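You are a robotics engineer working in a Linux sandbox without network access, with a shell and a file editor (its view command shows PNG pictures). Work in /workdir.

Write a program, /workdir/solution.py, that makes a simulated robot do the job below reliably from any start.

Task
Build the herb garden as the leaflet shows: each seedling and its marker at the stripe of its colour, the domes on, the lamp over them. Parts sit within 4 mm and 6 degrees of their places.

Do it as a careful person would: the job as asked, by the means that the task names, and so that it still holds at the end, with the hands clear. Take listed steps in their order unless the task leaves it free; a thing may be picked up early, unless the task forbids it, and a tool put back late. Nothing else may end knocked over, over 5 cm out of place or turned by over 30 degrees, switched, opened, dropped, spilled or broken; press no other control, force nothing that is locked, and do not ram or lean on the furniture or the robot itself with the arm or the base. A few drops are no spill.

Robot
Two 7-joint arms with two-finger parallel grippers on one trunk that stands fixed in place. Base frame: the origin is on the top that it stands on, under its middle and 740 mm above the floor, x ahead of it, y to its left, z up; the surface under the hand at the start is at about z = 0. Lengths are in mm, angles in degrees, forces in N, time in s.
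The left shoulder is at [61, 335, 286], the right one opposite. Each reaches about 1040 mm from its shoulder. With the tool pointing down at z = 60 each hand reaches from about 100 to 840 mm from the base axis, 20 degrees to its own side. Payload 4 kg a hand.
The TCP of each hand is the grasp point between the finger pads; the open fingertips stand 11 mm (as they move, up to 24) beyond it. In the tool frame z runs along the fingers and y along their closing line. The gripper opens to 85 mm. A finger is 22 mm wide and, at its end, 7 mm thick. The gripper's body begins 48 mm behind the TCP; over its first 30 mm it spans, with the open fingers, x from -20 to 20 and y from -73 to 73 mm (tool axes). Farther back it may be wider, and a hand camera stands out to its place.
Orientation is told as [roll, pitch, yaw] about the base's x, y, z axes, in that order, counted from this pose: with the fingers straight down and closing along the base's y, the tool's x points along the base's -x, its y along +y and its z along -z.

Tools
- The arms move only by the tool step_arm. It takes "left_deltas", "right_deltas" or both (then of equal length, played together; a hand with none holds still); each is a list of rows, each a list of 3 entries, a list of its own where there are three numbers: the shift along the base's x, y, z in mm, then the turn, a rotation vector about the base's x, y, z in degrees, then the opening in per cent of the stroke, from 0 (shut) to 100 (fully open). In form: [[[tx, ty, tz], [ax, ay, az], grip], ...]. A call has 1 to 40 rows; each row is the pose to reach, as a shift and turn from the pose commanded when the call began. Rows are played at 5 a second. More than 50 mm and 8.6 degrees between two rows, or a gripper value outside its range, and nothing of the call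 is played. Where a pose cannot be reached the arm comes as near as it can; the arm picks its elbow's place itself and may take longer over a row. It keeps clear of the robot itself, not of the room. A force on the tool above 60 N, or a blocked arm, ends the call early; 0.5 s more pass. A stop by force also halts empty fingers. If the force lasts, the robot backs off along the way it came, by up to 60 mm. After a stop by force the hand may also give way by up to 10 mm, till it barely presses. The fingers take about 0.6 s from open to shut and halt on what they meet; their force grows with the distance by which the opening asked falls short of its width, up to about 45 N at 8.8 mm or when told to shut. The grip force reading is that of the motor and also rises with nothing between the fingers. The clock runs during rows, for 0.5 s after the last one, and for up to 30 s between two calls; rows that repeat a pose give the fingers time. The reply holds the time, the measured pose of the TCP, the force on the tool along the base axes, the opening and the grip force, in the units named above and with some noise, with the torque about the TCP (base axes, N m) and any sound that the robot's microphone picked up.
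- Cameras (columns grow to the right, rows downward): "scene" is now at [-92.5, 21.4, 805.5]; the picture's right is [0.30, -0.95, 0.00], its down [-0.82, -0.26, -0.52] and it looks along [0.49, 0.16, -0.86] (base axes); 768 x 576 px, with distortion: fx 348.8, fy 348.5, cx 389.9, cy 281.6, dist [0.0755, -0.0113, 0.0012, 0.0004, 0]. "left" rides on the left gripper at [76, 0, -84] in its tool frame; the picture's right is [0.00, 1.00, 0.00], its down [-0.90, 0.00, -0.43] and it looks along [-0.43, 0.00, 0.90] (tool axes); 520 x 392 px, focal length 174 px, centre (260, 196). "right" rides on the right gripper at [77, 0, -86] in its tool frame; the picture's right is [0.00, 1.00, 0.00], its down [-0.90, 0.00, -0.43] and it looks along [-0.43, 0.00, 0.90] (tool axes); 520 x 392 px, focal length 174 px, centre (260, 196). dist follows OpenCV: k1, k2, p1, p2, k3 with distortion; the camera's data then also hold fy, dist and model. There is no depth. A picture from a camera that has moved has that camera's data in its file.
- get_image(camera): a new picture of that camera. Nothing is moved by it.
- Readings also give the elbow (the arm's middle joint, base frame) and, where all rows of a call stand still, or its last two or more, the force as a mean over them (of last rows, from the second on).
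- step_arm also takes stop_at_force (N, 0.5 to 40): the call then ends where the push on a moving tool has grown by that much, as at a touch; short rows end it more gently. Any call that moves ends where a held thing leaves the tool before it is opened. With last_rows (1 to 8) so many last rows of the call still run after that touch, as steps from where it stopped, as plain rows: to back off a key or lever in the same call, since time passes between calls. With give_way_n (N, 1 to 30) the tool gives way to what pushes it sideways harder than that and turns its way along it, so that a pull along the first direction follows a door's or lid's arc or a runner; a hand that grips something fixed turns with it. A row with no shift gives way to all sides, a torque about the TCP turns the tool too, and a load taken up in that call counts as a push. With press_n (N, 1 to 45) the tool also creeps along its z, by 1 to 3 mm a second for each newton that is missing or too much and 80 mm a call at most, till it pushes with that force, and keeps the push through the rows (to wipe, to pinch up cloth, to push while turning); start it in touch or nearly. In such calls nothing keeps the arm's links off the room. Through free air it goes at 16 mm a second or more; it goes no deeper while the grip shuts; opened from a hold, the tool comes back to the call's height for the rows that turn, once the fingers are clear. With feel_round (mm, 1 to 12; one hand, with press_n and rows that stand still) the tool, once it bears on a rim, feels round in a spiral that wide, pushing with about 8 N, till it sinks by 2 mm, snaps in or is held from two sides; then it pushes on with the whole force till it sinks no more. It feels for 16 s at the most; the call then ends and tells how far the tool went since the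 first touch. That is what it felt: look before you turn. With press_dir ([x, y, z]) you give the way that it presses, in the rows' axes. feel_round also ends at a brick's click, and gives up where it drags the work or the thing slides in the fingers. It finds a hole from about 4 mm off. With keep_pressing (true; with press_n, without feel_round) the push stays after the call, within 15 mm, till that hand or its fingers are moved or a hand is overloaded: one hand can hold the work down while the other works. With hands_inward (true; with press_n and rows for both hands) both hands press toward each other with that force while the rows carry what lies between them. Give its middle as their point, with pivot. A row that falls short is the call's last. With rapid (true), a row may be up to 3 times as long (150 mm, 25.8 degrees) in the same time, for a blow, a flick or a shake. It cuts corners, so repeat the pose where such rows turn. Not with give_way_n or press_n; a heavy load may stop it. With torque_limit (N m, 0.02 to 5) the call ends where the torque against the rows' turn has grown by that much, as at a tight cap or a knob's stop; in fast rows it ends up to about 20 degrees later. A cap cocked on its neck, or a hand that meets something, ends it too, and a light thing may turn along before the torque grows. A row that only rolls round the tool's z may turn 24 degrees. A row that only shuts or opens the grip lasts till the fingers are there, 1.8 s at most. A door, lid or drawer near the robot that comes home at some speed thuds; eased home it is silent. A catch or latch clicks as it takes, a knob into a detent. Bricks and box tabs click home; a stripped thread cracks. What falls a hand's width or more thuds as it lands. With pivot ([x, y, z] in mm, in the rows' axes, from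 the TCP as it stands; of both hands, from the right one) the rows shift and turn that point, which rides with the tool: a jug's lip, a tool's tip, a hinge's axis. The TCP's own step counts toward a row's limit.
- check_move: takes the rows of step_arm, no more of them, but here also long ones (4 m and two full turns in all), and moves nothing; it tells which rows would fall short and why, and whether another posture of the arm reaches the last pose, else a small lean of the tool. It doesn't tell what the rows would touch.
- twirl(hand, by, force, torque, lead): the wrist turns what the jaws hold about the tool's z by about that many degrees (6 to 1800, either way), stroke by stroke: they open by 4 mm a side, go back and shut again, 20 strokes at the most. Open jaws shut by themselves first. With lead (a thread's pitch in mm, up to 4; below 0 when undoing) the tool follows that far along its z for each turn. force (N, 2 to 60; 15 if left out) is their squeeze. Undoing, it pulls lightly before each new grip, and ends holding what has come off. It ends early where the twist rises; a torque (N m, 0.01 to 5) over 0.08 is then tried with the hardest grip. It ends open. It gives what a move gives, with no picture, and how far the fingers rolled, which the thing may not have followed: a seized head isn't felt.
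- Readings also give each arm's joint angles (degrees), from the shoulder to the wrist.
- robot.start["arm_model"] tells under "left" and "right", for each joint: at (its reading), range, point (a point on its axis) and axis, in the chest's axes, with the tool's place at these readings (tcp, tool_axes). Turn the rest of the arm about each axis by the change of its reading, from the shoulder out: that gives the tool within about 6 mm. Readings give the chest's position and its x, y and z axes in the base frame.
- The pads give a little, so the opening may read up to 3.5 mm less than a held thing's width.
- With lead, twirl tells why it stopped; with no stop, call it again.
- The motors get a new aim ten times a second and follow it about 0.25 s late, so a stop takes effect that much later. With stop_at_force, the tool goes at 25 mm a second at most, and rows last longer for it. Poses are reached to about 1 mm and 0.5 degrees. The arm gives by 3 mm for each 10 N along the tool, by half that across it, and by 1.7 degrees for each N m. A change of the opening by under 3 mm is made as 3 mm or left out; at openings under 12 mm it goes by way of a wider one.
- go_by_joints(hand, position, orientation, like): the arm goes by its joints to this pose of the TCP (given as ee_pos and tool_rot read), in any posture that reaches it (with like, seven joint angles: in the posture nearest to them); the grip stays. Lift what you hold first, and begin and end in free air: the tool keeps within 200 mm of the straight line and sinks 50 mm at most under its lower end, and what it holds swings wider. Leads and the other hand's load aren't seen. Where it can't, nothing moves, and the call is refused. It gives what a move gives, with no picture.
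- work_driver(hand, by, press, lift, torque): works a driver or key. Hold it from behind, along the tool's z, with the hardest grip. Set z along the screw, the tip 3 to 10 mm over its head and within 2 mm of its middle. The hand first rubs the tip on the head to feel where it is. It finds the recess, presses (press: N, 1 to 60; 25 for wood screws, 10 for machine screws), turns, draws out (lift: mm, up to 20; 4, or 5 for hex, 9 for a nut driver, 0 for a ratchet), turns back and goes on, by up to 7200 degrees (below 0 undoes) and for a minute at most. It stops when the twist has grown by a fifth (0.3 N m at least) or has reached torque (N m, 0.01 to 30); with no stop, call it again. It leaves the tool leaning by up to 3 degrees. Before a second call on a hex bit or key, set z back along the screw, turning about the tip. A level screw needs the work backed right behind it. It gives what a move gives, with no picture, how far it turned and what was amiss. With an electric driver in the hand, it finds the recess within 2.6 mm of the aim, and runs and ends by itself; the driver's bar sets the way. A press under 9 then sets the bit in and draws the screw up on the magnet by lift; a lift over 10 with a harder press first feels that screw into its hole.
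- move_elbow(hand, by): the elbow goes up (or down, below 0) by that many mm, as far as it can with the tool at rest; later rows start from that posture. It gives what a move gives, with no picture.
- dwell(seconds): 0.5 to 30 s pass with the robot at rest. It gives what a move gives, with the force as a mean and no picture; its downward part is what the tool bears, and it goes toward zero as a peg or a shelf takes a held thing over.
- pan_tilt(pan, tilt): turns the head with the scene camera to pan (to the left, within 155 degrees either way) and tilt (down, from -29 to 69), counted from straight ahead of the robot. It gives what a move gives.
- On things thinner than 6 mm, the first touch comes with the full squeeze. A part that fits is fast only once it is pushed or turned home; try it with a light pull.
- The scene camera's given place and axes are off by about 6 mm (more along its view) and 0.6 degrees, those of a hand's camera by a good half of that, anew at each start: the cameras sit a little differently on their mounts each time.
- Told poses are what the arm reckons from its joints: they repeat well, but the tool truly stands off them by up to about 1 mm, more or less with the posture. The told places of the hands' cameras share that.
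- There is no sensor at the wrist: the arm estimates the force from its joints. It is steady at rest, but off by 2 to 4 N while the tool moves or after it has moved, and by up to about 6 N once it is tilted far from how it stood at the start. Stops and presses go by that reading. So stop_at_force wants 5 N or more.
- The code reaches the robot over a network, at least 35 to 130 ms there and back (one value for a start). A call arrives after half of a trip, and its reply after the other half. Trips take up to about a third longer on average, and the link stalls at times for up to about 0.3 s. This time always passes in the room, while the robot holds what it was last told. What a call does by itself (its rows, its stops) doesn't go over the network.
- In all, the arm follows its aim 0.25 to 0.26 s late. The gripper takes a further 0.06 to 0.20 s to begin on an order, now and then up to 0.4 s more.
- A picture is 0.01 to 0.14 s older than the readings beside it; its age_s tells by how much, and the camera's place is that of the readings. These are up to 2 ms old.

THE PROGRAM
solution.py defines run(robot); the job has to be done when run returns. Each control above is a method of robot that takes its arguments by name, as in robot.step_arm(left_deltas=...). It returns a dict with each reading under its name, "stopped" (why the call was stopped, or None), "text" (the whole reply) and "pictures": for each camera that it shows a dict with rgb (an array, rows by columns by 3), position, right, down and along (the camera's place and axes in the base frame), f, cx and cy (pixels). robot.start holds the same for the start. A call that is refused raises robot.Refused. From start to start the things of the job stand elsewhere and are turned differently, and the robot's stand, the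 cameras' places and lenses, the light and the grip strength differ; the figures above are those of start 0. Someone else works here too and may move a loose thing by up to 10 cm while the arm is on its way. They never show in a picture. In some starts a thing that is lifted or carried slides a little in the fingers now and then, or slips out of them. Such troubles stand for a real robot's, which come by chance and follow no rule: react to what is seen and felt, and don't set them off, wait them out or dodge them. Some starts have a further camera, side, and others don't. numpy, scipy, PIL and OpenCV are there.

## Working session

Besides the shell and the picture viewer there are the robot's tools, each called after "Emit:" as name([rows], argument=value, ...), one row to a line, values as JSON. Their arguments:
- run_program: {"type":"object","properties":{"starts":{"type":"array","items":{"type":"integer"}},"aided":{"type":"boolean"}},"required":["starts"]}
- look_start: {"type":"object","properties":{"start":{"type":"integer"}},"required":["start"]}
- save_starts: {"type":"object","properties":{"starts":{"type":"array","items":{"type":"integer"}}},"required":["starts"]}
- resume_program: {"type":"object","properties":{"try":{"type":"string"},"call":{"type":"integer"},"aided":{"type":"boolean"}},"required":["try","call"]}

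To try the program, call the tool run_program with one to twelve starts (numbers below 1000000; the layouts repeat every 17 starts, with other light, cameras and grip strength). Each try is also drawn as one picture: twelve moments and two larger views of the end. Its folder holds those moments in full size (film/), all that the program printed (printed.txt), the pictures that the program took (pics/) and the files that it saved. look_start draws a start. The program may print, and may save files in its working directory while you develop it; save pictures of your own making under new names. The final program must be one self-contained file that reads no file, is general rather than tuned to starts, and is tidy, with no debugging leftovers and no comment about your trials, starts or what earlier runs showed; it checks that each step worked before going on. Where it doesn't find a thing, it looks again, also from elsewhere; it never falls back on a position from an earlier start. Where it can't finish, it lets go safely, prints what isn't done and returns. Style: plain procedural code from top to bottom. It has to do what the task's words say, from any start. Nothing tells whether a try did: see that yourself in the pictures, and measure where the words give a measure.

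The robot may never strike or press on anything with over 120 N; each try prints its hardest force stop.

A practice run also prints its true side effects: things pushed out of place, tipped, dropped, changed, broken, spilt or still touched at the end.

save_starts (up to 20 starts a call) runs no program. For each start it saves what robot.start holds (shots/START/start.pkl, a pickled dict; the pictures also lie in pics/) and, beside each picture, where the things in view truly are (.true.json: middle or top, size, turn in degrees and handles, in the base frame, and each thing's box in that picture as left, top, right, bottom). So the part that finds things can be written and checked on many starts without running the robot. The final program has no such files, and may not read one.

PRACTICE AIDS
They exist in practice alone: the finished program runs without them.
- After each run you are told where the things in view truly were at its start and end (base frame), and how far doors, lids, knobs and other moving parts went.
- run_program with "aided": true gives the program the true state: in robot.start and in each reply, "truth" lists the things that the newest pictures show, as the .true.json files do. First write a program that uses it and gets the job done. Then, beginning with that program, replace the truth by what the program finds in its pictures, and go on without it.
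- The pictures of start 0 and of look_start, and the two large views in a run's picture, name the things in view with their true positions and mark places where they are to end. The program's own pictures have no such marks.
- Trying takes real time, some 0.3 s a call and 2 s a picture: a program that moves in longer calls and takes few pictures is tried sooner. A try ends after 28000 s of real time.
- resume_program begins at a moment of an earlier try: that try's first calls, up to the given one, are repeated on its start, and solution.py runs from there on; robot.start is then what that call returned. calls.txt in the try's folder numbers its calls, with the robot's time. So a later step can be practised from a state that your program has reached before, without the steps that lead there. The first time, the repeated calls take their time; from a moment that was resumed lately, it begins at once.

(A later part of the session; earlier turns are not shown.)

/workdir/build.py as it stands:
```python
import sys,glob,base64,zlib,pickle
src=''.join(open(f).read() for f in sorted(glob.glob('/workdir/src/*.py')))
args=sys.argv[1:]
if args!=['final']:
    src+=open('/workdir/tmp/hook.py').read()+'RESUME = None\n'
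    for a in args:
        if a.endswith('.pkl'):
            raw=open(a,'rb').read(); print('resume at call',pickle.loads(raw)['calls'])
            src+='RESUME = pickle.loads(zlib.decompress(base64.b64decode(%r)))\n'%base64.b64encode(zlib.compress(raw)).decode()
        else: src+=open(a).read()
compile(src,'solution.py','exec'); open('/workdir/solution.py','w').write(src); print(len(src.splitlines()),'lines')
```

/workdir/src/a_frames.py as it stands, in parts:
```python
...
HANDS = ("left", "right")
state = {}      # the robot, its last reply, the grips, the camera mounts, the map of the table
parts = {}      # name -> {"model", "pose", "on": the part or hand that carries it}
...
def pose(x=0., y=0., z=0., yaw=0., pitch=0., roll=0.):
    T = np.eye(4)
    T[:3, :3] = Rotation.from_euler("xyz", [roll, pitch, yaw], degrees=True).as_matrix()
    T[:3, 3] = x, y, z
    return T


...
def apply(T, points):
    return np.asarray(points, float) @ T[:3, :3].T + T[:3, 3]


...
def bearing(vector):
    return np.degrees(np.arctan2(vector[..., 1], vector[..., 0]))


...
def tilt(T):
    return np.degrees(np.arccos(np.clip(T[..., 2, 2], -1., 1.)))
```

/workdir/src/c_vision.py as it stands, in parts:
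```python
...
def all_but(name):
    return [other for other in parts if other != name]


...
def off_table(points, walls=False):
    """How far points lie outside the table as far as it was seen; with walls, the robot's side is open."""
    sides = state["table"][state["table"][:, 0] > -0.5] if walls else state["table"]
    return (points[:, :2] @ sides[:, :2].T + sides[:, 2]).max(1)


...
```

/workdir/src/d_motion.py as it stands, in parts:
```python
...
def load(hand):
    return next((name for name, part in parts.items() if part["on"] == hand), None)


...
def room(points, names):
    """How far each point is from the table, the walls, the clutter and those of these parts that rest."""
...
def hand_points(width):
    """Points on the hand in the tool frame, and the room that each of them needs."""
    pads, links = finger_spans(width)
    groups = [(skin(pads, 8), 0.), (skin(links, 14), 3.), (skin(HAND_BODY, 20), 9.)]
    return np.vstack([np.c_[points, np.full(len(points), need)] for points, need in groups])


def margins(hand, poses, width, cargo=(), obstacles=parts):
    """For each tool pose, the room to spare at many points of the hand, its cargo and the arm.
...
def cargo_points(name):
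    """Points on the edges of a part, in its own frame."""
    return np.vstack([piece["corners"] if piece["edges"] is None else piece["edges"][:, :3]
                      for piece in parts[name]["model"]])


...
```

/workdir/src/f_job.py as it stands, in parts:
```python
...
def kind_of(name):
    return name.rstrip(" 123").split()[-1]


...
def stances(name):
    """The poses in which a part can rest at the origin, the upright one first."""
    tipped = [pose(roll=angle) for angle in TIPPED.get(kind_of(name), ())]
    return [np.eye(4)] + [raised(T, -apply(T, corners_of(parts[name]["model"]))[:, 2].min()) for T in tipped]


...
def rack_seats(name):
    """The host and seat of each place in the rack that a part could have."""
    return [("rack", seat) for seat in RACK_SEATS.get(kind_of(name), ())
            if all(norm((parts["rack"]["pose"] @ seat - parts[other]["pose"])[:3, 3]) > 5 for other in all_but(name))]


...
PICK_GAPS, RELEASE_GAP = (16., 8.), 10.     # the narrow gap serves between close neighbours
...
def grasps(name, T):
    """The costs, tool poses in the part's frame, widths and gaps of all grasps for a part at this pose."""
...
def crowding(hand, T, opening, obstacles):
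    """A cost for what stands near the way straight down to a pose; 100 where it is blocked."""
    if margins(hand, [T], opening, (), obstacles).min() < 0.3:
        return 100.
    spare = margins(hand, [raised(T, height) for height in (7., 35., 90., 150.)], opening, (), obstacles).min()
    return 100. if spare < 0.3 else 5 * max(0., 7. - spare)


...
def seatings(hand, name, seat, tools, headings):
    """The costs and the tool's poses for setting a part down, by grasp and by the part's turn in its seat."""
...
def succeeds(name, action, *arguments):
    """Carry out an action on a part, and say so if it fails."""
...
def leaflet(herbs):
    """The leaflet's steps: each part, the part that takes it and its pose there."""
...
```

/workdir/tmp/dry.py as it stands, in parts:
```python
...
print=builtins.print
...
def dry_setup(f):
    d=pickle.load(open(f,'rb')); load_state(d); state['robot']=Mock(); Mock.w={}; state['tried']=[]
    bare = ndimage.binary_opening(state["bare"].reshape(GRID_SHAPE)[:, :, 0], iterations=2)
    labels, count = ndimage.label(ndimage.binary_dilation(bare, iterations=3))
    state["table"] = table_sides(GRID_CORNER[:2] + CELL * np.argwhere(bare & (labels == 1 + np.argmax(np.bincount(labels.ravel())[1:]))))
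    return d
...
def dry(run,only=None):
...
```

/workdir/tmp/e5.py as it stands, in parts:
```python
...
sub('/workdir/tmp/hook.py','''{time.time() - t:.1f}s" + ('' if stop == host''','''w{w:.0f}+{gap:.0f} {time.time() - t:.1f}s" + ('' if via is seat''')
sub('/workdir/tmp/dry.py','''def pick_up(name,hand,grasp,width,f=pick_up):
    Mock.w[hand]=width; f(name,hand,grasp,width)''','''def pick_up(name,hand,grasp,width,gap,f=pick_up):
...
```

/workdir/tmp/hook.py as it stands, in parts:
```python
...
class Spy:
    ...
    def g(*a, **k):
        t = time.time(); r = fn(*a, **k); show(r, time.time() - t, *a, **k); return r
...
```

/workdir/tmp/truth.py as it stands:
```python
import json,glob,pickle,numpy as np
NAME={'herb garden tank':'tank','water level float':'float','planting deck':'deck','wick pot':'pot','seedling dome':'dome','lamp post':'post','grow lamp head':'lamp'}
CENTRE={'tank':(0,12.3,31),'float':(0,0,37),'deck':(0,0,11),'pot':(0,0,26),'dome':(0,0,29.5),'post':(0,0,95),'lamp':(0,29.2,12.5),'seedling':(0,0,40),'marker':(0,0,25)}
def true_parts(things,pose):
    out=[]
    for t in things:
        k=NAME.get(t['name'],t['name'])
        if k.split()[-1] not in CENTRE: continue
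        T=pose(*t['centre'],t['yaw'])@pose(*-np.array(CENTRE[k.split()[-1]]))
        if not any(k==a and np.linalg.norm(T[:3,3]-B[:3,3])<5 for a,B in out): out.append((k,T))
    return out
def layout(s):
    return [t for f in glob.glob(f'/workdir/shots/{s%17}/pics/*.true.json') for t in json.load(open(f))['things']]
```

```bash
cd /workdir && sed -n 401,740p src/f_job.py; cat tmp/hook.py; cat tmp/x_drop.py
```

```text
    near = (2 * start[:3, 3] + (parts[host]["pose"] @ seat)[:3, 3]) / 3
    stands = stopovers(name, near, standing)
    beds = [] if upright(start) else stopovers(name, near, lying)
    for goal, stops in [((host, seat), stands[:30] + beds + stands[30:])] + [(stand, beds) for stand in stands[:3] if beds]:
        plan = plan_legs(name, *goal, stops, known)
        if plan:
            return plan
    if parts[name]["on"] is None:
        mark_lost(name)
    raise RuntimeError("no hand can take it to its place")


# ---------------------------------------------------------------- picking up and setting in

def skyline(point):
    """The height that clears the garden near a point, and all loose parts anywhere."""
    near = norm(point[:2] - parts["tank"]["pose"][:2, 3]) < 300
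    return max([85.] + [top(name) for name in parts if near and root(name) == "tank" and name != "post"])


def withdraw(hand, height):
    """Go straight up, gently at first."""
    here = state["aim"][hand]
    follow(hand, line(here, raised(here, 12.), 5.) + line(raised(here, 12.), raised(here, height), 18.))


def look_again(hand, name):
    """Update a part from the camera of the hand that is about to take it."""
    view = snapshot(hand)
    if not spot(view, name):
        parts[anchor(name)]["lost"] = True
        raise RuntimeError("it is no longer where it was")
    return view


def pick_up(name, hand, grasp, width, gap):
    """Look at a part from above, take it with this grasp and lift it."""
    planned = parts[name]["pose"] @ grasp
    state["tried"].append(planned)
    state["grip"][hand] = min(100., 100 * (width + gap) / STROKE)
    travel(hand, raised(planned, max(45., skyline(planned[:3, 3]) + 40 - planned[2, 3])))
    review(look_again(hand, name), planned[:3, 3])
    goal = parts[name]["pose"] @ grasp
    if norm(difference(planned, goal)) > 12 or margins(hand, [goal], width + gap).min() < -1:
        raise RuntimeError("it, or something beside it, is not where it was first seen")
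    slide(hand, raised(goal, state["tool"][hand][2, 3] - goal[2, 3]))
    if creep(hand, raised(goal, 4.)):
        raise RuntimeError("the fingers met something on the way down")
    look_again(hand, name)
    if norm(difference(goal, parts[name]["pose"] @ grasp)[:3]) > 6:
        raise RuntimeError("it is not between the fingers")
    slide(hand, parts[name]["pose"] @ grasp, 3.)
    set_grip(hand, width - SQUEEZE.get(kind_of(name), STROKE))
    if not holds(hand):
        follow(hand, [state["aim"][hand]] * 2)
    if not holds(hand) or not -SQUEEZE.get(kind_of(name), 6.) < width_of(hand) - width < 2.5:
        if not holds(hand):
            mark_lost(name)
        set_grip(hand, width + gap)
        raise RuntimeError("the fingers did not get hold of it")
    off = difference(np.eye(4), inverse(state["tool"][hand]) @ parts[name]["pose"] @ grasp)
    hold = twist(off * [1, 0, 1, 0, 1, 0]) @ inverse(grasp)
    parts[name].update(on=hand, pose=state["tool"][hand] @ hold, hold=hold, width=width)
    withdraw(hand, 60.)


def take_aim(view, host):
    """Measure in one picture the load and the part that is to take it; whether that part is seen."""
    if not measure_load(view) and host != "robot":
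        raise RuntimeError("it does not sit in the fingers as it should")
    return host == "robot" or spot(view, host)


def look_past(view, host):
    """Take aim from a little aside, where the load hides least of its host; whether the host is seen."""
    hand, here, wanted = view["hand"], state["aim"][view["hand"]], [parts[host], parts[anchor(host)]]
    shifts = 110 * spokes(8) + [0., 0., 15.]
    shown = [sum(share_in_sight(view, part["model"], displaced(part["pose"], -shift), carried()) for part in wanted)
             for shift in shifts]
    for aside in (displaced(here, shift) for shift in shifts[np.argsort(shown)[::-1]]):
        cargo = apply(held(hand), cargo_points(load(hand)))
        if strain(hand, aside) < strain(hand, here) + 20 and margins(hand, [aside], width_of(hand), cargo).min() > 15:
            if way_to(hand, aside):
                go(hand, aside)
                seen = take_aim(snapshot(hand), host)
                go(hand, here)
                return seen
    return False


def over_seat(hand, host, seat, height):
    """The tool's pose at which its load is this high above a seat."""
    return raised(parts[host]["pose"] @ seat, height) @ inverse(held(hand))


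def handiest(hand, host, seat):
    """The seat turned in the way that suits the hand and its present hold best; None if no way will do."""
    name, heading = load(hand), to_polar(hand, state["tool"][hand][None])[3]
    costs, ends = seatings(hand, name, parts[host]["pose"] @ seat, inverse(held(hand))[None], heading)
    costs = [cost + (cost < 100 and crowding(hand, end, parts[name]["width"] + RELEASE_GAP, all_but(name)))
             for cost, end in zip(costs[0], ends[0])]
    return seat @ turns_of(name)[np.argmin(costs)] if min(costs) < 100 else None


def carry_over(hand, host, seat, depth):
    """Bring the load over a seat until a picture agrees; returns the seat as it is to be taken."""
    for trip in range(6):
        turned, place = handiest(hand, host, seat), (parts[host]["pose"] @ seat)[:3, 3]
        if turned is None:
            raise RuntimeError("its place cannot be reached with this hold")
        goal = over_seat(hand, host, turned, max(depth + 25, skyline(place) + 18 - place[2]))
        if trip and norm(difference(state["tool"][hand], goal)) < 12:
            slide(hand, raised(goal, -10.))
            return turned
        travel(hand, goal)
        view = snapshot(hand)
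        seen = take_aim(view, host)
        if host != "robot" and not (seen and in_plain_view(view, anchor(host))):
            if not look_past(view, host) and not seen:
                break
    parts[anchor(host)]["lost"] = True
    raise RuntimeError(f"the {host} is not where it was")


def corner_first(hand, host, seat):
    """Dip one corner of the deck into the tank, draw it against the walls and level the deck.

    Returns the seat as it then lies, or None if the deck met something.
    """
    corner = pose(-135., -57.5)
    for shift, z, pitch, roll in ((0., 18., 0., 0.), (2.5, 14., 0., 0.), (2.5, 4., *DIP), (-1.3, 4., *DIP),
                                  (-1.3, 4., DIP[0], 0.), (-1.1, 4., 0., 0.)):
        tipped = seat @ corner @ pose(shift, shift, z, 0., pitch, roll) @ inverse(corner)
        here, goal = state["aim"][hand], over_seat(hand, host, tipped, 0.)
        if follow(hand, spaced(lambda u: displaced(here, u * difference(here, goal)), 2.5, 1.), stop_at_force=8.):
            return None
    return seat @ pose(-0.8, -0.8)


def press_down(hand, host, seat):
    """Lower the load to a touch; whether there was one.

    A dome slides in the fingers before its touch is felt, and the deck may pivot in them unfelt.
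    """
    if kind_of(load(hand)) == "dome":
        creep(hand, over_seat(hand, host, seat, -3.), 2.5, 7.)
        return True
    touched = creep(hand, over_seat(hand, host, seat, -8.), 2.5, 7.)
    if load(hand) == "deck":
        measure_load(snapshot(hand))
    return bool(touched)


def lower_home(hand, host, seat, depth, attempt):
    """Lower the load into its seat, farther aside with each attempt; if it does not go home, lift it again."""
    name = load(hand)
    take_aim(snapshot(hand), host)
    reach, angle = 0.6 * np.sqrt(max(attempt - 1, 0)), 2.4 * attempt
    tried = seat @ pose(reach * np.cos(angle), reach * np.sin(angle))
    slide(hand, over_seat(hand, host, tried, depth + 3), 3.)
    if name == "deck" and host == "tank":
        tried = corner_first(hand, host, tried)
    touched = tried is not None and press_down(hand, host, tried)
    off = difference(parts[host]["pose"] @ seat, parts[name]["pose"])
    height = off[2]
    if touched and (host == "robot" or (height < 4 and norm(off[3:5]) < 2.2)):
        return True
    if 1.5 < abs(height - depth) < 8 and kind_of(name) in RACK_SEATS and host != "rack":
        # The touch tells how far along the camera's line of sight the tip really is.
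        sight = parts[name]["pose"][:3, 3] - (state["tool"][hand] @ inverse(state["tool_in_camera"][hand]))[:3, 3]
        relocate(name, displaced(parts[name]["pose"], sight * (depth - height) / sight[2]))
        parts[name]["hold"], height = held(hand), depth
    slide(hand, raised(state["aim"][hand], max(depth - height, 0.) + 7), 4.)
    return False


def set_in(hand, host, seat):
    """Carry the load over its seat, lower it home, let go and rise."""
    name = load(hand)
    depth = DEPTH[kind_of(name)] if host != "robot" else 0.
    for attempt in range(12):
        if attempt % 4 == 0:
            turned = carry_over(hand, host, seat, depth)
            if creep(hand, over_seat(hand, host, turned, depth + 7)):
                raise RuntimeError("it met something above its place")
        if lower_home(hand, host, turned, depth, attempt):
            parts[name].update(on=host if host != "robot" else None, pose=parts[host]["pose"] @ seat, stance=seat)
            set_grip(hand, parts[name]["width"] + RELEASE_GAP)
            withdraw(hand, 55.)
            return
    raise RuntimeError("it does not go into its place")


def sits(view, name, host, seat):
    """Whether a part is in its seat, by this view or by further ones; if not, it is noted as askew or lost."""
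    # The deck on the tank's rim leans but little; the lamp hangs on a post that has play in its socket.
    aside, above, turn = {"deck": (3.5, 3., 2.), "lamp": (9., 8., 7.)}.get(name, (3.5, 4., 5.))
    views, askew = [view], None
    while view:
        spot(view, host)
        expected = parts[host]["pose"] @ seat
        relocate(name, expected)
        for spread in (IN_PLACE, ASKEW):
            found = recognise(view, name, spread)
            off = difference(expected, found["pose"])
            if found["merit"] > 0.55 and norm(off[:2]) < aside and abs(off[2]) < above and norm(off[3:]) < turn:
                return True
            if found["merit"] > (askew["merit"] if askew else 0.55):
                askew = found
        view = len(views) < 3 and look_at(apply(expected, parts[name]["model"][0]["middle"]), 240., earlier=views)
        views.append(view)
    if askew:
        relocate(name, askew["pose"])
    else:
        mark_lost(name)
    return False


def put_down(hand):
    """Set the load down at a stopover; failing that, lower it where it is until it rests, and let go."""
    name = load(hand)
    for host, seat in stopovers(name, state["tool"][hand][:3, 3], stance_like(name, parts[name]["pose"])):
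        if handiest(hand, host, seat) is not None:
            if succeeds(name, set_in, hand, host, seat):
                return
            break
    if load(hand):
        lowest = apply(parts[name]["pose"], cargo_points(name))[:, 2].min()
        creep(hand, raised(state["aim"][hand], -lowest - 3), force=6.)
        mark_lost(name)
        set_grip(hand, width_of(hand) + RELEASE_GAP)
        withdraw(hand, 70.)


def free_hand(hand):
    """After a trouble: rise clear and get rid of the load."""
    if not rests(hand) and state["tool"][hand][2, 3] < 260:
        withdraw(hand, 60.)
    if load(hand):
        put_down(hand)


def succeeds(name, action, *arguments):
    """Carry out an action on a part, and say so if it fails."""
    try:
        action(*arguments)
        return True
    except (RuntimeError, state["robot"].Refused) as trouble:
        print(f"{name}: {trouble}")
        return False


# ---------------------------------------------------------------- the job

FLOAT_Z, DECK_Z, POT_Z, SEEDLING_Z, MARKER_Z, DOME_Z, POST_Z, LAMP_Z = 8., 52., -32., -28., -16., 9., 20., 170.


def leaflet(herbs):
    """The leaflet's steps: each part, the part that takes it and its pose there."""
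    stations = list(enumerate(zip(STATIONS, herbs), 1))
    return ([("float", "tank", pose(*RING, FLOAT_Z)), ("deck", "tank", pose(z=DECK_Z))]
            + [(f"pot {i}", "deck", pose(x, HOLE_Y, POT_Z)) for i, (x, _) in stations]
            + [(herb + " seedling", "deck", pose(x, HOLE_Y, SEEDLING_Z)) for _, (x, herb) in stations]
            + [(herb + " marker", "deck", pose(x, SLOT_Y, MARKER_Z)) for _, (x, herb) in stations]
            + [(f"dome {i}", "deck", pose(x, HOLE_Y, DOME_Z)) for i, (x, _) in stations]
            + [("post", "tank", pose(0., SOCKET_Y, POST_Z)), ("lamp", "post", pose(0., -LAMP_ARM, LAMP_Z))])


def fetch(name, host, seat):
    """Take a part to its seat, by way of stopovers if need be, and make sure that it sits."""
    for lost in [other for other in parts if parts[other].get("lost")]:
        find(lost, rack_seats(lost) + [(host, seat)] * (lost == name))
    for _ in range(4):
        hand, grasp, width, gap, stop, place = plan_move(name, host, seat)
        pick_up(name, hand, grasp, width, gap)
        set_in(hand, stop, place)
        if place is seat:
            if not sits(snapshot(hand), name, host, seat):
                raise RuntimeError("it does not sit right")
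            return
    raise RuntimeError("it gets no nearer to its place")


def install(name, host, seat):
    """Do one step of the leaflet, starting it anew after a trouble; whether it is done."""
    state["tried"] = []
    for _ in range(10):
        if succeeds(name, fetch, name, host, seat):
            return True
        for hand in HANDS:
            succeeds(name, free_hand, hand)
    return False


def inspect(steps):
    """Look at the finished garden; the steps whose part is in sight but no longer in its seat."""
    view, amiss = look_at(apply(parts["deck"]["pose"], [0., 0., 40.]), 330.), []
    for name, host, seat in steps if view else []:
        outermost, part = kind_of(name) in ("marker", "dome", "lamp"), parts[name]
        if outermost and share_in_sight(view, part["model"], part["pose"], all_but(name)) > 0.5:
            amiss += [] if sits(view, name, host, seat) else [(name, host, seat)]
    return amiss


def build():
    steps = leaflet(survey())
    for number, step in enumerate(steps):
        if not install(*step):
            raise RuntimeError("not done: " + ", ".join(name for name, _, _ in steps[number:]))
    amiss = [step[0] for step in inspect(steps) if not install(*step)]
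    if amiss:
        raise RuntimeError("not in place: " + ", ".join(amiss))


def begin(robot):
    state.update(robot=robot, tool={}, aim={}, rest={}, grip={hand: 100. for hand in HANDS}, calibrated=False,
                 mount={hand: np.eye(4) for hand in HANDS}, offsets={hand: [] for hand in HANDS}, tool_in_camera={},
                 free=np.zeros(len(GRID), bool), bare=np.zeros(len(GRID), bool))
    parts.clear()
    parts["robot"] = dict(model=MODELS["robot"], pose=np.eye(4), on=None)
    take_readings(robot.start)


def run(robot):
    begin(robot)
    if succeeds("The herb garden is not finished", build):
        print("The herb garden is built.")
    if "table" in state:
        for hand in HANDS:
            succeeds(f"The {hand} hand is not at rest", retire, hand)


# ======== development hook
import pickle, time, base64, zlib, traceback
import builtins
def print(*a):
    with open('log.txt', 'a') as f: builtins.print(*a, file=f)
    t = str(a[0])
    if not t.startswith((' ', '==')) or t.startswith('== end'): builtins.print(' '.join(map(str, a))[-260:])
LOG = dict(calls=0, t0=time.time(), pics=0, truth=None)
def snap_state():
    return dict(state={k: (np.packbits(v) if k in ('free', 'bare') else v) for k, v in state.items() if k not in ('robot', 'clutter', 'reply')},
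                reply={k: v for k, v in state['reply'].items() if k not in ('pictures', 'truth')},
                parts={n: {k: v for k, v in p.items() if k not in ('sightings', 'model')} for n, p in parts.items()})
def load_state(d):
    state.update({k: (np.unpackbits(v)[:len(GRID)].astype(bool) if k in ('free', 'bare') else v) for k, v in d['state'].items()}, clutter=None, reply=d['reply'])
    parts.clear()
    for n, p in d['parts'].items(): parts[n] = dict(p, model=MODELS[n.rstrip(' 123')])
class Spy:
    def __init__(s, robot): s.r = robot; s.start = robot.start; s.Refused = robot.Refused
    def __getattr__(s, m):
        def f(**k):
            r = getattr(s.r, m)(**k); LOG['calls'] += 1
            if m == 'get_image':
                LOG['pic'] = r['pictures'][k['camera']]; LOG['truth'] = r.get('truth')
                pickle.dump(dict(snap_state(), hand=k['camera'], pic=LOG['pic'], truth=LOG['truth']), open(f"v_{LOG['calls']:04d}.pkl", 'wb'))
                print(f"  #{LOG['calls']} picture {k['camera']}")
            elif m != 'check_move':
                h = k.get('hand') or ('left' if 'left_deltas' in k else 'right')
                print(f"  #{LOG['calls']} {m[:4]} {h[0]} t{r['t']:.0f} n{len(k.get(h + '_deltas', []))} {r[h + '_ee_pos']} {r[h + '_tool_rot']} F{r[h + '_wrist_force']} w{r[h + '_grip_width']} f{r[h + '_gripper_force']} q{np.round(r[h + '_joint angles']).astype(int).tolist()} {(r['stopped'] or '')[:110]}")
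            return r
        return f
def logged(fn, show):
    def g(*a, **k):
        t = time.time(); r = fn(*a, **k); show(r, time.time() - t, *a, **k); return r
    return g
def _rec(r, dt, view, name, spread):
    d = difference(parts[name]['pose'], r['pose'])
    print(f"    rec {name} sp{spread[0]} m{r['merit']:.2f} s{r['support']:.2f} n{r['count']:.0f} d{d.round(1).tolist()}")
recognise = logged(recognise, _rec)
def measure_load(view, f=measure_load):
    h = view['hand']; n = load(h); a = parts[n]['hold']; sup = []
    def spy(*k, f=fit):
        r = f(*k); sup.append(round(r['support'], 2)); return r
    g = globals(); keep = g['fit']; g['fit'] = spy
    try: return f(view)
    finally: g['fit'] = keep; print(f"    held {n} {np.array(sup).tolist()} d{difference(a, held(h)).round(1).tolist()}" + (' SLID' if parts[n]['hold'] is not a else ''))
def plan_move(name, host, seat, f=plan_move):
    t = time.time(); r = h, g, w, gap, stop, via = f(name, host, seat); t -= time.time(); c = choose_grasp(name, parts[name]['pose'], parts[stop]['pose'] @ via, {}); t += time.time()
    print(f"    grasp {name} c{c[0]:.0f} {h} {to_polar(h, parts[name]['pose'] @ g).round().astype(int).tolist()} at {g[:3, 3].round().astype(int).tolist()} w{w:.0f}+{gap:.0f} {time.time() - t:.1f}s" + ('' if via is seat else f" VIA {stop} {via[:3, 3].round().tolist()} {bearing(via[:, 0]):.0f} tilt {tilt(via):.0f}"))
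    return r
def press_down(hand, host, seat, f=press_down):
    r = f(hand, host, seat); print('   depth 0', difference(parts[host]['pose'] @ seat, parts[load(hand)]['pose']).round(1), r); return r
def look_past(view, host, f=look_past):
    print('    aside from', state['tool'][view['hand']][:3, 3].round()); r = f(view, host); print('    aside seen', r); return r
def inspect(steps, f=inspect):
    print('== inspect call', LOG['calls']); r = f(steps); RESUME and RESUME['done'].clear(); return r
calibrate = logged(calibrate, lambda r, dt, v: print('    mounts', [difference(np.eye(4), state['mount'][h]).round(2).tolist() for h in HANDS], {n: (p['pose'][:2, 3].round(1).tolist(), round(float(bearing(p['pose'][:, 0])), 1), len(p.get('sightings', []))) for n, p in parts.items()}))
_install, _run, _survey = install, run, survey
def install(name, host, seat):
    if RESUME and name in RESUME['done']: return True
    print(f"== {name} call {LOG['calls']} t {state['reply']['t']:.0f} wall {time.time() - LOG['t0']:.0f}")
    pickle.dump(dict(snap_state(), done=list(LOG['done']), herbs=LOG['herbs'], calls=LOG['calls']), open(f"s_{name.replace(' ', '_')}.pkl", 'wb'))
    ok = _install(name, host, seat); LOG['done'].append(name)
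    return ok
def survey():
    if RESUME:
        reply = state['reply']; load_state(RESUME); state.setdefault('aim', {}); take_readings(reply); LOG['done'] = list(RESUME['done']); LOG['herbs'] = RESUME['herbs']; LOG['calls'] = RESUME['calls']
    else:
        LOG['done'] = []; LOG['herbs'] = _survey()
    return LOG['herbs']
def begin(robot, _begin=begin):
    if RESUME:
        state.update(robot=robot, reply=robot.start); return
    _begin(robot)
def run(robot):
    try: _run(Spy(robot))
    except Exception: print(traceback.format_exc())
    print(f"== end t {state['reply']['t']:.0f} wall {time.time() - LOG['t0']:.0f}")

# ======== rehearsal of drops (practice only)
import random
DROP = dict(rows=None, todo=None, name=None)
DROP_KINDS = dict(float=1, deck=1, pot=1, seedling=1, marker=1, dome=1, post=1, lamp=1)
_spy = Spy.__getattr__
def _getattr(s, m):
    f = _spy(s, m)
    if m != 'step_arm': return f
    def g(**k):
        h = 'left' if 'left_deltas' in k else 'right'
        if load(h) and DROP['rows'] is not None:
            rows = k[h + '_deltas']
            if 'stop_at_force' in k: DROP['rows'] = None
            elif len(rows) > DROP['rows']:
                n = DROP['rows']; DROP['rows'] = None; w = min(100., (width_of(h) + 30) / .85)
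                more = (rows + rows[-1:] * 3)[n:n + 2]; more.append(more[-1])
                k = {h + '_deltas': rows[:n] + [[r[0], r[1], w] for r in more]}
            else: DROP['rows'] -= len(rows)
        return f(**k)
    return g
Spy.__getattr__ = _getattr
TRUE = dict(float='water level float', deck='planting deck', pot='wick pot', dome='seedling dome', post='lamp post')
def truth_of(name):
    key = TRUE.get(kind_of(name), name)
    return [(t['centre'], t['tilt'], t['yaw']) for t in LOG['truth'] or [] if t['name'] == key or (name == 'lamp' and 'lamp' in t['name'] and 'post' not in t['name'])]
def find(name, seats, f=find):
    try: f(name, seats)
    finally:
        T = parts[name]['pose']; c = corners_of(parts[name]['model']); mid = apply(T, (c.min(0) + c.max(0)) / 2)
        tr = sorted(truth_of(name), key=lambda t: norm(np.array(t[0]) - mid))[:1]
        print(f"== found {name} #{LOG['calls']} lost {parts[name].get('lost')} on {parts[name]['on']} at {mid.round().tolist()} tilt {tilt(T):.0f} true {tr}")
def pin_down(views, name, f=pin_down):
    r = f(views, name); print(f"    pin {name} m{r[0]:.2f}", '' if r[1] is None else f"{r[1][:3, 3].round().tolist()} tilt {tilt(r[1]):.0f} {'free' if r[1] is r[2] else 'flat'}"); return r
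def _install(name, host, seat):
    if DROP['todo'] is None: DROP['todo'] = random.Random(int(abs(state['tool']['left'][0, 3]) * 1e3 + abs(parts['tank']['pose'][0, 3]) * 1e4))
    DROP['rows'] = DROP['todo'].randint(4, 19) if DROP['todo'].random() < DROP_KINDS[kind_of(name)] else None
    state['tried'] = []
    for k in range(5):
        if succeeds(name, fetch, name, host, seat):
            print(f'== ok {name} tries {k + 1}'); return True
        for hand in HANDS: succeeds(name, free_hand, hand)
    print(f'== FAILED {name}')
    parts[name]['lost'] = False
    return name not in ('deck', 'post')
def find_short(near, f=hiding_places):
    return f(near)[:(99 if not state['calibrated'] else 4)]
hiding_places = find_short
def inspect(steps): return []
```

```bash
cd /workdir && cat tmp/dry.py tmp/t18.py tmp/dev.py tmp/ed.py
```

```text
# dry run of the planner with perfect motion and no pictures
exec(open('/workdir/tmp/dev.py').read())
import builtins
print=builtins.print
class Mock:
    class Refused(Exception): pass
    def __init__(s): s.t=0; s.rows=0
    def reply(s,**k):
        r=dict(state['reply']); r['stopped']=None; r['t']=s.t
        for h in HANDS:
            T=k.get(h,state['tool'][h]); r[h+'_ee_pos']=T[:3,3].tolist()
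            r[h+'_tool_rot']=Rotation.from_matrix((T@TOLD_DOWN)[:3,:3]).as_euler('xyz',degrees=True).tolist()
            r[h+'_elbow']=posture(h,T)[1].tolist()
            w=state['grip'][h]*STROKE/100
            r[h+'_grip_width']=max(w,s.w.get(h,0)) if w<s.w.get(h,0) else w
        return r
    w={}
    def step_arm(s,**k):
        h='left' if 'left_deltas' in k else 'right'; s.t+=.2*len(k[h+'_deltas'])+.7
        return s.reply(**{h:state['aim'][h]})
    def go_by_joints(s,hand,position,orientation,like):
        return s.reply(**{hand:pose(*position,*orientation[::-1])@TOLD_DOWN})
def dry_setup(f):
    d=pickle.load(open(f,'rb')); load_state(d); state['robot']=Mock(); Mock.w={}; state['tried']=[]
    bare = ndimage.binary_opening(state["bare"].reshape(GRID_SHAPE)[:, :, 0], iterations=2)
    labels, count = ndimage.label(ndimage.binary_dilation(bare, iterations=3))
    state["table"] = table_sides(GRID_CORNER[:2] + CELL * np.argwhere(bare & (labels == 1 + np.argmax(np.bincount(labels.ravel())[1:]))))
    return d
def snapshot(hand): return dict(hand=hand)
def spot(view,name): return True
def review(*a): pass
def measure_load(v): return True
def sits(*a): return True
def holds(h): return True
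def lower_home(hand,host,seat,depth,attempt): slide(hand,over_seat(hand,host,seat,0.)); return True
def in_plain_view(*a): return True
def pick_up(name,hand,grasp,width,gap,f=pick_up):
    Mock.w[hand]=width; f(name,hand,grasp,width,gap)
def dry(run,only=None):
    d=dry_setup(run+'/s_float.pkl')
    if 'rest' not in state:
        state['rest']={h:from_polar(h,[0,330,340,0,0,0]) for h in HANDS}
    for h in HANDS: choose_rest(h)
    print(run,'rest',[to_polar(h,state['rest'][h])[0].round() for h in HANDS])
    for n,h,t in leaflet(d['herbs']):
        if not _install(n,h,t): print('FAILED',n); break
    print('  sim',round(state['robot'].t))
if __name__=='__main__' and len(sys.argv)>1 and sys.argv[0].endswith('dry.py'):
    for r in sys.argv[1:]: dry(r)
exec(open('/workdir/tmp/dev.py').read())
import builtins; print=builtins.print
recognise=recognise.__closure__[0].cell_contents if False else recognise
run,n,name=sys.argv[1],int(sys.argv[2]),sys.argv[3]
v=load_view(run,n); state['tried']=[]
parts[name].update(on=None,lost=True)
t=time.time(); L=leads(v,name,stances(name)); print('leads',round(time.time()-t,1),[(round(s,2),T[:3,3].round().tolist(),round(tilt(T))) for s,T in L])
if in_a_seat(v,name,rack_seats(name)): print('in seat'); sys.exit()
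t=time.time(); m,T,S=pin_down([v,v],name); print('pin',round(time.time()-t,1),round(m,2),T[:3,3].round(1),tilt(T),bearing(T[:,2]),S is T)
parts[name].update(pose=L[0][1],stance=L[0][1],lost=False); spot(v,name)
herbs=pickle.load(open(run+'/s_float.pkl','rb'))['herbs']
host,seat=[(h,s) for n_,h,s in leaflet(herbs) if n_==name][0]
plan_move(name,host,seat)
import sys,glob,pickle,time; sys.path[:0]=['/workdir','/workdir/tmp']
exec(''.join(open(f).read() for f in sorted(glob.glob('/workdir/src/*.py'))))
exec(open('/workdir/tmp/hook.py').read()); RESUME=None; del print
from truth import *
from mont import mont
def overlay(view,sc=1.7,names=None):
    im=cv2.resize(view['image'][:,:,::-1].astype(np.uint8),None,fx=sc,fy=sc,interpolation=cv2.INTER_CUBIC)
    for n in (parts if names is None else names):
        p=parts[n]; P,_=visible_edges(view,p['model'],p['pose'],all_but(n))
        for u in project(view,apply(p['pose'],P)): cv2.circle(im,(int((u[0]+.5)*sc),int((u[1]+.5)*sc)),0 if sc<2.5 else 1,(0,255,0),-1)
    return im
def load_view(run,n):
    d=pickle.load(open(f'{run}/v_{n:04d}.pkl','rb')); load_state(d); LOG['truth']=d['truth']
    return make_view(d['hand'],d['pic'],width_of(d['hand']))
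def sub(f,a,b):
    f='/workdir/src/'+f if '/' not in f else f
    s=open(f).read(); assert s.count(a)==1,(f,s.count(a),a); open(f,'w').write(s.replace(a,b))
def between(f,a,b,new):
    f='/workdir/src/'+f if '/' not in f else f
    s=open(f).read(); i=s.index(a); j=s.index(b,i) if b else len(s); open(f,'w').write(s[:i]+new+s[j:])
A,B,C,D,E,F='a_frames.py','b_models.py','c_vision.py','d_motion.py','e_survey.py','f_job.py'
```

```bash
cd /workdir && python3 build.py && time timeout 550 python3 tmp/dry.py runs/022_start51 runs/022_start65 2>&1 | cut -c1-170 | tail -70
```

```text
2016 lines
runs/022_start51 rest [np.float64(50.0), np.float64(-10.0)]
    grasp float c1 left [8, 318, 84, -57, 0, 0] at [0, 0, 84] w7+16 0.2s
    grasp deck c10 left [74, 312, 34, 4, 15, 0] at [40, -37, 34] w6+16 3.1s VIA robot [260.0, 540.0, 0.0] 45 tilt 0
    grasp deck c8 left [55, 335, 34, 80, 15, 0] at [40, -31, 34] w6+16 1.0s
    grasp pot 1 c5 left [-64, 392, 66, 50, 15, 0] at [2, -1, 66] w47+16 0.2s
    grasp pot 2 c8 right [3, 328, 66, -22, 15, 0] at [2, -1, 66] w47+16 0.2s
    grasp pot 3 c1 left [-52, 443, 64, -68, 0, 0] at [0, 0, 64] w47+16 0.3s
    grasp basil seedling c4 left [-64, 504, 72, -63, 0, 0] at [0, 0, 72] w38+16 0.2s
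    grasp thyme seedling c2 left [-57, 570, 72, -52, 0, 0] at [0, 0, 72] w38+16 0.2s
    grasp chives seedling c0 left [-45, 491, 72, -57, 0, 0] at [0, 0, 72] w38+16 0.2s
    grasp basil marker c4 left [-5, 392, 63, -94, 30, 0] at [7, 0, 55] w4+16 0.0s
    grasp thyme marker c4 left [10, 412, 63, -109, 30, 0] at [7, 0, 55] w4+16 0.0s
    grasp chives marker c3 left [13, 422, 63, -112, 15, 0] at [3, 0, 55] w4+16 0.0s
    grasp dome 1 c5 left [-48, 608, 41, -38, 0, 0] at [0, 0, 42] w57+16 0.2s
    grasp dome 2 c1 left [-36, 544, 42, -39, 0, 0] at [0, 0, 42] w57+16 0.2s
    grasp dome 3 c4 right [18, 541, 41, 66, 0, 0] at [0, 0, 42] w57+16 0.2s
    grasp post c2 left [33, 520, 172, -41, 0, 0] at [0, 0, 166] w14+16 0.0s
    grasp lamp c1 left [-24, 452, 28, -59, 0, 0] at [32, 0, 27] w32+16 0.5s
  sim 439
runs/022_start65 rest [np.float64(20.0), np.float64(-50.0)]
    grasp float c8 right [78, 516, 86, 100, -15, 0] at [2, 1, 86] w7+16 0.2s
    grasp deck c8 right [73, 575, 32, 108, 0, 0] at [-40, -34, 32] w6+16 1.0s
    grasp pot 1 c9 left [-79, 478, 66, 112, 15, 0] at [2, 1, 66] w47+16 1.2s
    grasp pot 2 c13 right [-24, 454, 67, -138, 30, 0] at [-6, 0, 67] w47+16 0.5s
    grasp pot 3 c5 right [69, 331, 66, -55, 15, 0] at [2, 0, 66] w47+16 0.2s
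    grasp basil seedling c9 right [-16, 266, 74, -1, 15, 0] at [2, -1, 74] w38+16 0.2s
    grasp thyme seedling c4 right [-21, 346, 74, -3, 15, 0] at [2, -1, 74] w38+16 0.2s
    grasp chives seedling c4 right [-11, 336, 74, -22, 15, 0] at [2, -1, 74] w38+16 0.2s
    grasp basil marker c5 left [-37, 403, 63, -68, 15, 0] at [3, 0, 55] w4+16 0.0s
    grasp thyme marker c11 left [-33, 395, 63, -72, 30, 0] at [7, 0, 55] w4+16 0.0s
    grasp chives marker c8 left [-30, 387, 63, -76, 15, 0] at [3, 0, 55] w4+16 0.0s
    grasp dome 1 c1 right [9, 369, 41, 59, 0, 0] at [0, 0, 42] w57+16 0.2s
    grasp dome 2 c0 right [-7, 400, 41, 58, 0, 0] at [0, 0, 42] w57+16 0.2s
    grasp dome 3 c4 right [-27, 437, 44, 50, 15, 0] at [1, 1, 44] w57+16 0.2s
    grasp post c3 left [-2, 386, 172, -103, 0, 0] at [0, 0, 166] w14+16 0.0s
    grasp lamp c3 right [39, 461, 27, 49, 0, 0] at [-32, 0, 27] w32+16 0.6s
  sim 431
real	0m21.499s
user	0m24.839s
sys	0m0.068s
```

```bash
cd /workdir && ls -d runs/021* runs/022* runs/019* | while read r; do s=${r##*start}; echo "$((s%17)) $r $(ls $r/s_float.pkl 2>/dev/null)"; done | sort -n | awk 'NF==3{a[$1]=$2} END{for(k in a) print k,a[k]}' | sort -n > tmp/layouts.txt; cat tmp/layouts.txt | tr '\n' ';'; (time timeout 560 python3 tmp/dry.py $(awk '{print $2}' tmp/layouts.txt)) > tmp/dry_all.txt 2>&1; grep -v "grasp" tmp/dry_all.txt | cut -c1-150; grep -E "VIA|c[2-9][0-9] | [0-9]{2,}\.[0-9]s| [5-9]\.[0-9]s" tmp/dry_all.txt | cut -c1-150
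```

```text
0 runs/022_start51;1 runs/021_start52;2 runs/022_start53;3 runs/021_start54;4 runs/021_start55;5 runs/021_start56;6 runs/021_start57;7 runs/022_start58;8 runs/022_start59;9 runs/022_start60;10 runs/022_start61;11 runs/022_start62;12 runs/022_start63;13 runs/022_start47;14 runs/022_start65;15 runs/022_start66;16 runs/022_start50;runs/022_start51 rest [np.float64(50.0), np.float64(-10.0)]
  sim 439
runs/021_start52 rest [np.float64(35.0), np.float64(-50.0)]
  sim 447
runs/022_start53 rest [np.float64(50.0), np.float64(-35.0)]
  sim 455
runs/021_start54 rest [np.float64(0.0), np.float64(-50.0)]
  sim 414
runs/021_start55 rest [np.float64(45.0), np.float64(-50.0)]
  sim 420
runs/021_start56 rest [np.float64(45.0), np.float64(-50.0)]
  sim 452
runs/021_start57 rest [np.float64(0.0), np.float64(-50.0)]
  sim 399
runs/022_start58 rest [np.float64(50.0), np.float64(-5.0)]
  sim 442
runs/022_start59 rest [np.float64(50.0), np.float64(-30.0)]
  sim 404
runs/022_start60 rest [np.float64(0.0), np.float64(-50.0)]
  sim 416
runs/022_start61 rest [np.float64(50.0), np.float64(-5.0)]
  sim 392
runs/022_start62 rest [np.float64(50.0), np.float64(0.0)]
  sim 460
runs/022_start63 rest [np.float64(50.0), np.float64(-5.0)]
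  sim 407
runs/022_start47 rest [np.float64(50.0), np.float64(-30.0)]
  sim 421
runs/022_start65 rest [np.float64(20.0), np.float64(-50.0)]
  sim 431
runs/022_start66 rest [np.float64(50.0), np.float64(-30.0)]
  sim 436
runs/022_start50 rest [np.float64(0.0), np.float64(-50.0)]
  sim 435

real	2m47.973s
user	2m52.824s
sys	0m0.203s
    grasp deck c10 left [74, 312, 34, 4, 15, 0] at [40, -37, 34] w6+16 3.0s VIA robot [260.0, 540.0, 0.0] 45 tilt 0
    grasp deck c24 left [70, 314, 34, 26, 37, 0] at [40, -24, 34] w6+16 1.0s
    grasp pot 3 c22 right [-76, 271, 66, 18, 37, 0] at [6, -6, 66] w47+16 15.9s VIA robot [380.0, -480.0, 0.0] 0 tilt 0
    grasp deck c27 left [71, 282, 35, 15, 15, 0] at [-40, -37, 34] w6+16 4.4s VIA robot [200.0, 540.0, 0.0] -135 tilt 0
    grasp deck c26 left [30, 298, 35, -75, 30, 0] at [-40, -27, 35] w6+16 2.0s
    grasp basil marker c24 left [-15, 347, 60, -74, 52, 0] at [15, 0, 53] w4+16 0.1s
```

```bash
cd /workdir && cat > tmp/t23.py <<'EOF'
# dry runs with a part tipped over at random near its way
import sys
argv=sys.argv[1:]; sys.argv=sys.argv[:1]
exec(open('/workdir/tmp/dry.py').read())
import copy,io,contextlib
seed=int(argv[0]); kinds=argv[1].split(','); runs=argv[2:]
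rng=np.random.default_rng(seed)
def find(name,seats): parts[name]['lost']=False
for run in runs:
    herbs=pickle.load(open(run+'/s_float.pkl','rb'))['herbs']
    for n,h,t in leaflet(herbs):
        if kind_of(n) not in kinds or (n[-1] in '13' or n.startswith(('basil','thyme'))) and rng.random()<0.8: continue
        f=f"{run}/s_{n.replace(' ','_')}.pkl"
        try: dry_setup(f)
        except FileNotFoundError: continue
        for hh in HANDS:
            if load(hh): parts[load(hh)]['on']=None
        a=parts[n]['pose'][:2,3]; b=(parts[h]['pose']@t)[:2,3]
        st=stances(n)[1:]
        for k in range(200):
            S=st[0] if rng.random()<0.75 else st[-1]
            xy=a+(b-a)*rng.uniform(0,.8)+rng.normal(size=2)*45
            T=pose(*xy,0,rng.uniform(0,360))@S
            P=apply(T,cargo_points(n)); P[:,2]=np.maximum(P[:,2],6)
            if room(P,all_but(n)).min()>2 and off_table(P).max()<-20: break
        parts[n].update(pose=T,stance=S,on=None,lost=False)
        t0=time.time(); buf=io.StringIO()
        with contextlib.redirect_stdout(buf): 
            state['tried']=[]; ok=succeeds(n,fetch,n,h,t)
        L=buf.getvalue().strip().split('\n')
        print(run[5:],n,T[:2,3].round().tolist(),'tilt',round(tilt(T)),'dir',round(bearing(T[:,2])),'gap',round(room(P*[1,1,0]+[0,0,25],all_but(n)).min()),'OK' if ok else 'FAIL',f'{time.time()-t0:.0f}s','|'.join(l.split('grasp '+n)[-1].split(' [')[0].strip()+(' VIA '+l.split('VIA ')[1][:5]+l[-3:] if 'VIA' in l else '') for l in L),flush=True)
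EOF
(timeout 570 python3 tmp/t23.py 1 marker $(awk '{print $2}' tmp/layouts.txt) > tmp/o1.txt 2>&1 &) ; timeout 570 python3 tmp/t23.py 2 float,pot,seedling,dome,post,lamp $(awk '{print $2}' tmp/layouts.txt) > tmp/o2.txt 2>&1; sleep 3; cut -c1-190 tmp/o1.txt; cut -c1-190 tmp/o2.txt
```

```text
022_start51 thyme marker [409.0, 400.0] tilt 96 dir 104 gap 25 OK 4s c63 left
022_start51 chives marker [203.0, 113.0] tilt 96 dir 105 gap 25 OK 12s c11 right VIA robot 96|c53 left
021_start52 chives marker [271.0, -41.0] tilt 96 dir 75 gap -4 FAIL 31s chives marker: no hand can take it to its place
022_start53 chives marker [328.0, 270.0] tilt 96 dir 93 gap 25 FAIL 22s chives marker: no hand can take it to its place
021_start54 chives marker [448.0, -64.0] tilt 96 dir -21 gap 4 FAIL 50s chives marker: no hand can take it to its place
021_start55 basil marker [447.0, 185.0] tilt 96 dir -134 gap 25 OK 12s c12 right VIA robot 96|c54 right
021_start55 chives marker [366.0, -28.0] tilt 96 dir -131 gap -2 FAIL 31s chives marker: no hand can take it to its place
021_start56 chives marker [242.0, 263.0] tilt 96 dir -153 gap 25 OK 18s c15 left VIA robot 96|c37 left VIA rack t 0|c9 left
021_start57 chives marker [420.0, -122.0] tilt 96 dir -88 gap 12 FAIL 28s chives marker: no hand can take it to its place
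022_start58 chives marker [405.0, 316.0] tilt 96 dir 145 gap 18 FAIL 26s chives marker: no hand can take it to its place
022_start59 thyme marker [472.0, 238.0] tilt 96 dir -17 gap 4 OK 18s c53 right VIA robot 96|c56 left
022_start59 chives marker [488.0, 269.0] tilt 96 dir 51 gap 25 OK 13s c3 left VIA robot 96|c58 left
022_start60 thyme marker [271.0, 53.0] tilt 96 dir -10 gap 25 OK 4s c56 right
022_start60 chives marker [371.0, -103.0] tilt 96 dir 0 gap 3 OK 9s c5 right VIA robot 96|c52 right
022_start61 thyme marker [388.0, 430.0] tilt 96 dir 9 gap 25 OK 9s c4 left VIA robot 96|c59 left
022_start61 chives marker [475.0, 426.0] tilt 96 dir 103 gap 8 FAIL 27s chives marker: no hand can take it to its place
022_start63 basil marker [410.0, 300.0] tilt 96 dir 4 gap 19 OK 11s c5 left VIA robot 96|c56 left
022_start63 chives marker [441.0, 309.0] tilt 96 dir 49 gap 7 FAIL 30s chives marker: no hand can take it to its place
022_start47 chives marker [355.0, 241.0] tilt 96 dir 24 gap 6 FAIL 36s chives marker: no hand can take it to its place
022_start65 thyme marker [412.0, 104.0] tilt 96 dir -60 gap 16 OK 13s c15 right VIA robot 96|c50 right
022_start65 chives marker [468.0, -27.0] tilt 96 dir 78 gap 20 OK 17s c38 right VIA robot 96|c52 right
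022_start51 float [354.0, 192.0] tilt 99 dir 126 gap 11 OK 27s c19 right VIA robot 99|c44 right
022_start51 pot 2 [323.0, -292.0] tilt 76 dir 112 gap 25 OK 10s c32 right VIA robott 0|c3 right
022_start51 chives seedling [395.0, 22.0] tilt 90 dir 51 gap 9 OK 12s c58 left VIA robott 0|c0 left
022_start51 dome 2 [362.0, 3.0] tilt 180 dir -52 gap 25 OK 17s c22 right VIA robot 90|c23 right
022_start51 post [378.0, 314.0] tilt 90 dir 32 gap 9 OK 2s c4 left VIA robot 90|c26 left
022_start51 lamp [435.0, 226.0] tilt 90 dir 2 gap 25 OK 11s c5 left VIA robot 90|c45 left
021_start52 float [327.0, 79.0] tilt 90 dir 78 gap 6 OK 28s c5 right VIA robot 99|c28 right VIA robott 0|c5 right
021_start52 pot 1 [218.0, -241.0] tilt 180 dir 16 gap 22 FAIL 123s pot 1: no hand can take it to its place
021_start52 pot 2 [489.0, -482.0] tilt 76 dir -85 gap 25 OK 32s c0 right VIA robot 76|c20 right VIA robott 0|c0 right
021_start52 thyme seedling [346.0, -164.0] tilt 90 dir -100 gap 9 OK 19s c19 left VIA robot 90|c27 right VIA robott 0|c2 left
021_start52 chives seedling [352.0, -192.0] tilt 90 dir -86 gap 25 OK 2s c24 right VIA robott 0|c3 right
021_start52 dome 1 [429.0, -325.0] tilt 180 dir 125 gap 25 OK 17s c22 right VIA robot 90|c22 left
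021_start52 dome 2 [445.0, -212.0] tilt 90 dir 39 gap 25 OK 9s c9 left VIA robot 90|c26 right
021_start52 post [425.0, 191.0] tilt 90 dir 19 gap 25 OK 12s c13 right VIA robot 90|c24 left
021_start52 lamp [417.0, -70.0] tilt 180 dir 165 gap 3 FAIL 58s lamp: no hand can take it to its place
022_start53 float [184.0, 54.0] tilt 99 dir 171 gap 15 FAIL 82s float: no hand can take it to its place
022_start53 pot 2 [211.0, -303.0] tilt 76 dir 127 gap 18 OK 32s c20 left VIA robot 76|c19 right VIA robott 0|c3 right
022_start53 pot 3 [203.0, 36.0] tilt 180 dir 22 gap 15 OK 64s c37 left VIA robot 76|c19 right VIA robott 0|c12 left
```

```bash
cd /workdir && grep -h -B0 "slipped" runs/0{1[0-9],2[0-2]}_*/log.txt runs/0{1[0-9],2[0-2]}_*/printed.txt 2>/dev/null | sed 's/:.*//' | sort | uniq -c; for r in runs/0{1[5-9],2[0-2]}_*; do a=$(grep -h "slipped" $r/log.txt 2>/dev/null | sed 's/:.*//' | tr '\n' ','); b=$(grep -c SLID $r/log.txt 2>/dev/null); [ -n "$a" -o "${b:-0}" -gt 0 ] && echo "$r slipped: $a slid: $b"; done; ls runs | cut -d_ -f1 | sort | uniq -c | tr '\n' ' '
```

```text
     10 --
      2 basil marker
      2 deck
      2 dome 1
      4 thyme marker
      2 thyme seedling
runs/021_start51 slipped:  slid: 4
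runs/022_start50 slipped: thyme marker, slid: 0
runs/022_start51 slipped: dome 1, slid: 2
runs/022_start58 slipped: deck,thyme seedling, slid: 0
runs/022_start62 slipped: basil marker, slid: 1
runs/022_start66 slipped: thyme marker, slid: 0
      1 002       1 003       1 004       1 005       1 006       1 007       3 008       1 009       1 010       1 011       1 012       1 013       2 014       1 015       1 016       1 017       1 018      12 019       1 020      12 021      12 022       8 023 
```

```bash
cd /workdir && cat > tmp/t24.py <<'EOF'
# how well a marker taken lying can be seated, per layout
import sys
argv=sys.argv[1:]; sys.argv=sys.argv[:1]
exec(open('/workdir/tmp/dry.py').read())
for run in argv:
    herbs=pickle.load(open(run+'/s_float.pkl','rb'))['herbs']; out=[]
    for n,h,t in leaflet(herbs):
        if kind_of(n)!='marker': continue
        try: dry_setup(f"{run}/s_{n.replace(' ','_')}.pkl")
        except FileNotFoundError: continue
        parts[n].update(on=None,pose=pose(300,0,0)@stances(n)[1])
        costs,tools,widths,gaps=grasps(n,parts[n]['pose'])
        ok=np.array([margins('left',[parts[n]['pose']@g],w+gp,(),[n])[0,:len(hand_points(w+gp))].min()>0.3 and g[2,2]<0 for g,w,gp in zip(tools,widths,gaps)]) if 0 else None
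        keep=[k for k in range(len(tools)) if gaps[k]==16 and (apply(parts[n]['pose']@tools[k],hand_points(widths[k]+16)[:,:3])[:,2]-hand_points(widths[k]+16)[:,3]).min()>0.3]
        row=[]
        for host,seat in [(h,t)]+rack_seats(n)[:1]:
            best=(999,)
            for hand in HANDS:
                c,ends=seatings(hand,n,parts[host]['pose']@seat,tools[keep],np.zeros(len(keep)))
                for k,turn in np.argwhere(c<100):
                    cr=crowding(hand,ends[k,turn],widths[keep[k]]+RELEASE_GAP,all_but(n))
                    best=min(best,(round(c[k,turn]+cr),round(cr),round(180-tilt(ends[k,turn]))))
            row.append(best)
        out.append(row)
    print(int(run.split('start')[1])%17,out,flush=True)
EOF
timeout 500 python3 tmp/t24.py $(awk '{print $2}' tmp/layouts.txt) 2>&1 | cut -c1-200
```

```text
0 [[(27, 26, 45), (111, 100, 44)], [(27, 26, 45), (999,)], [(28, 26, 45), (999,)]]
1 [[(28, 26, 45), (20, 17, 45)], [(28, 26, 45), (103, 100, 44)], [(27, 26, 45), (103, 100, 44)]]
2 [[(11, 5, 44), (109, 100, 45)], [(29, 26, 44), (999,)], [(104, 100, 45), (999,)]]
3 [[(7, 5, 44), (22, 17, 45)], [(102, 100, 45), (23, 17, 44)], [(103, 100, 45), (9, 0, 51)]]
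4 [[(28, 26, 45), (112, 100, 45)], [(29, 26, 44), (24, 17, 45)], [(28, 26, 44), (7, 0, 44)]]
5 [[(28, 26, 45), (101, 100, 44)], [(28, 26, 45), (18, 17, 44)], [(27, 26, 44), (1, 0, 44)]]
6 [[(28, 26, 45), (999,)], [(27, 26, 44), (114, 100, 44)], [(27, 26, 45), (113, 100, 44)]]
7 [[(8, 5, 45), (112, 100, 44)], [(7, 5, 45), (999,)], [(7, 5, 44), (999,)]]
8 [[(27, 26, 45), (103, 100, 44)], [(28, 26, 44), (103, 100, 44)], [(29, 26, 44), (103, 100, 45)]]
9 [[(28, 26, 45), (999,)], [(27, 26, 44), (26, 17, 44)], [(27, 26, 44), (9, 0, 44)]]
10 [[(27, 26, 44), (37, 19, 52)], [(27, 26, 45), (999,)], [(28, 26, 45), (999,)]]
11 [[(27, 26, 44), (103, 100, 45)]]
12 [[(27, 26, 45), (111, 100, 45)], [(27, 26, 44), (999,)], [(28, 26, 44), (999,)]]
13 [[(27, 26, 45), (62, 23, 60)], [(27, 26, 45), (51, 17, 44)], [(28, 26, 44), (112, 100, 45)]]
14 [[(28, 26, 45), (23, 17, 45)], [(27, 26, 45), (33, 28, 45)], [(27, 26, 45), (34, 29, 44)]]
15 [[(27, 26, 44), (103, 100, 45)], [(28, 26, 45), (21, 17, 45)]]
16 [[(27, 26, 45), (124, 100, 44)], [(27, 26, 44), (24, 17, 44)]]
```

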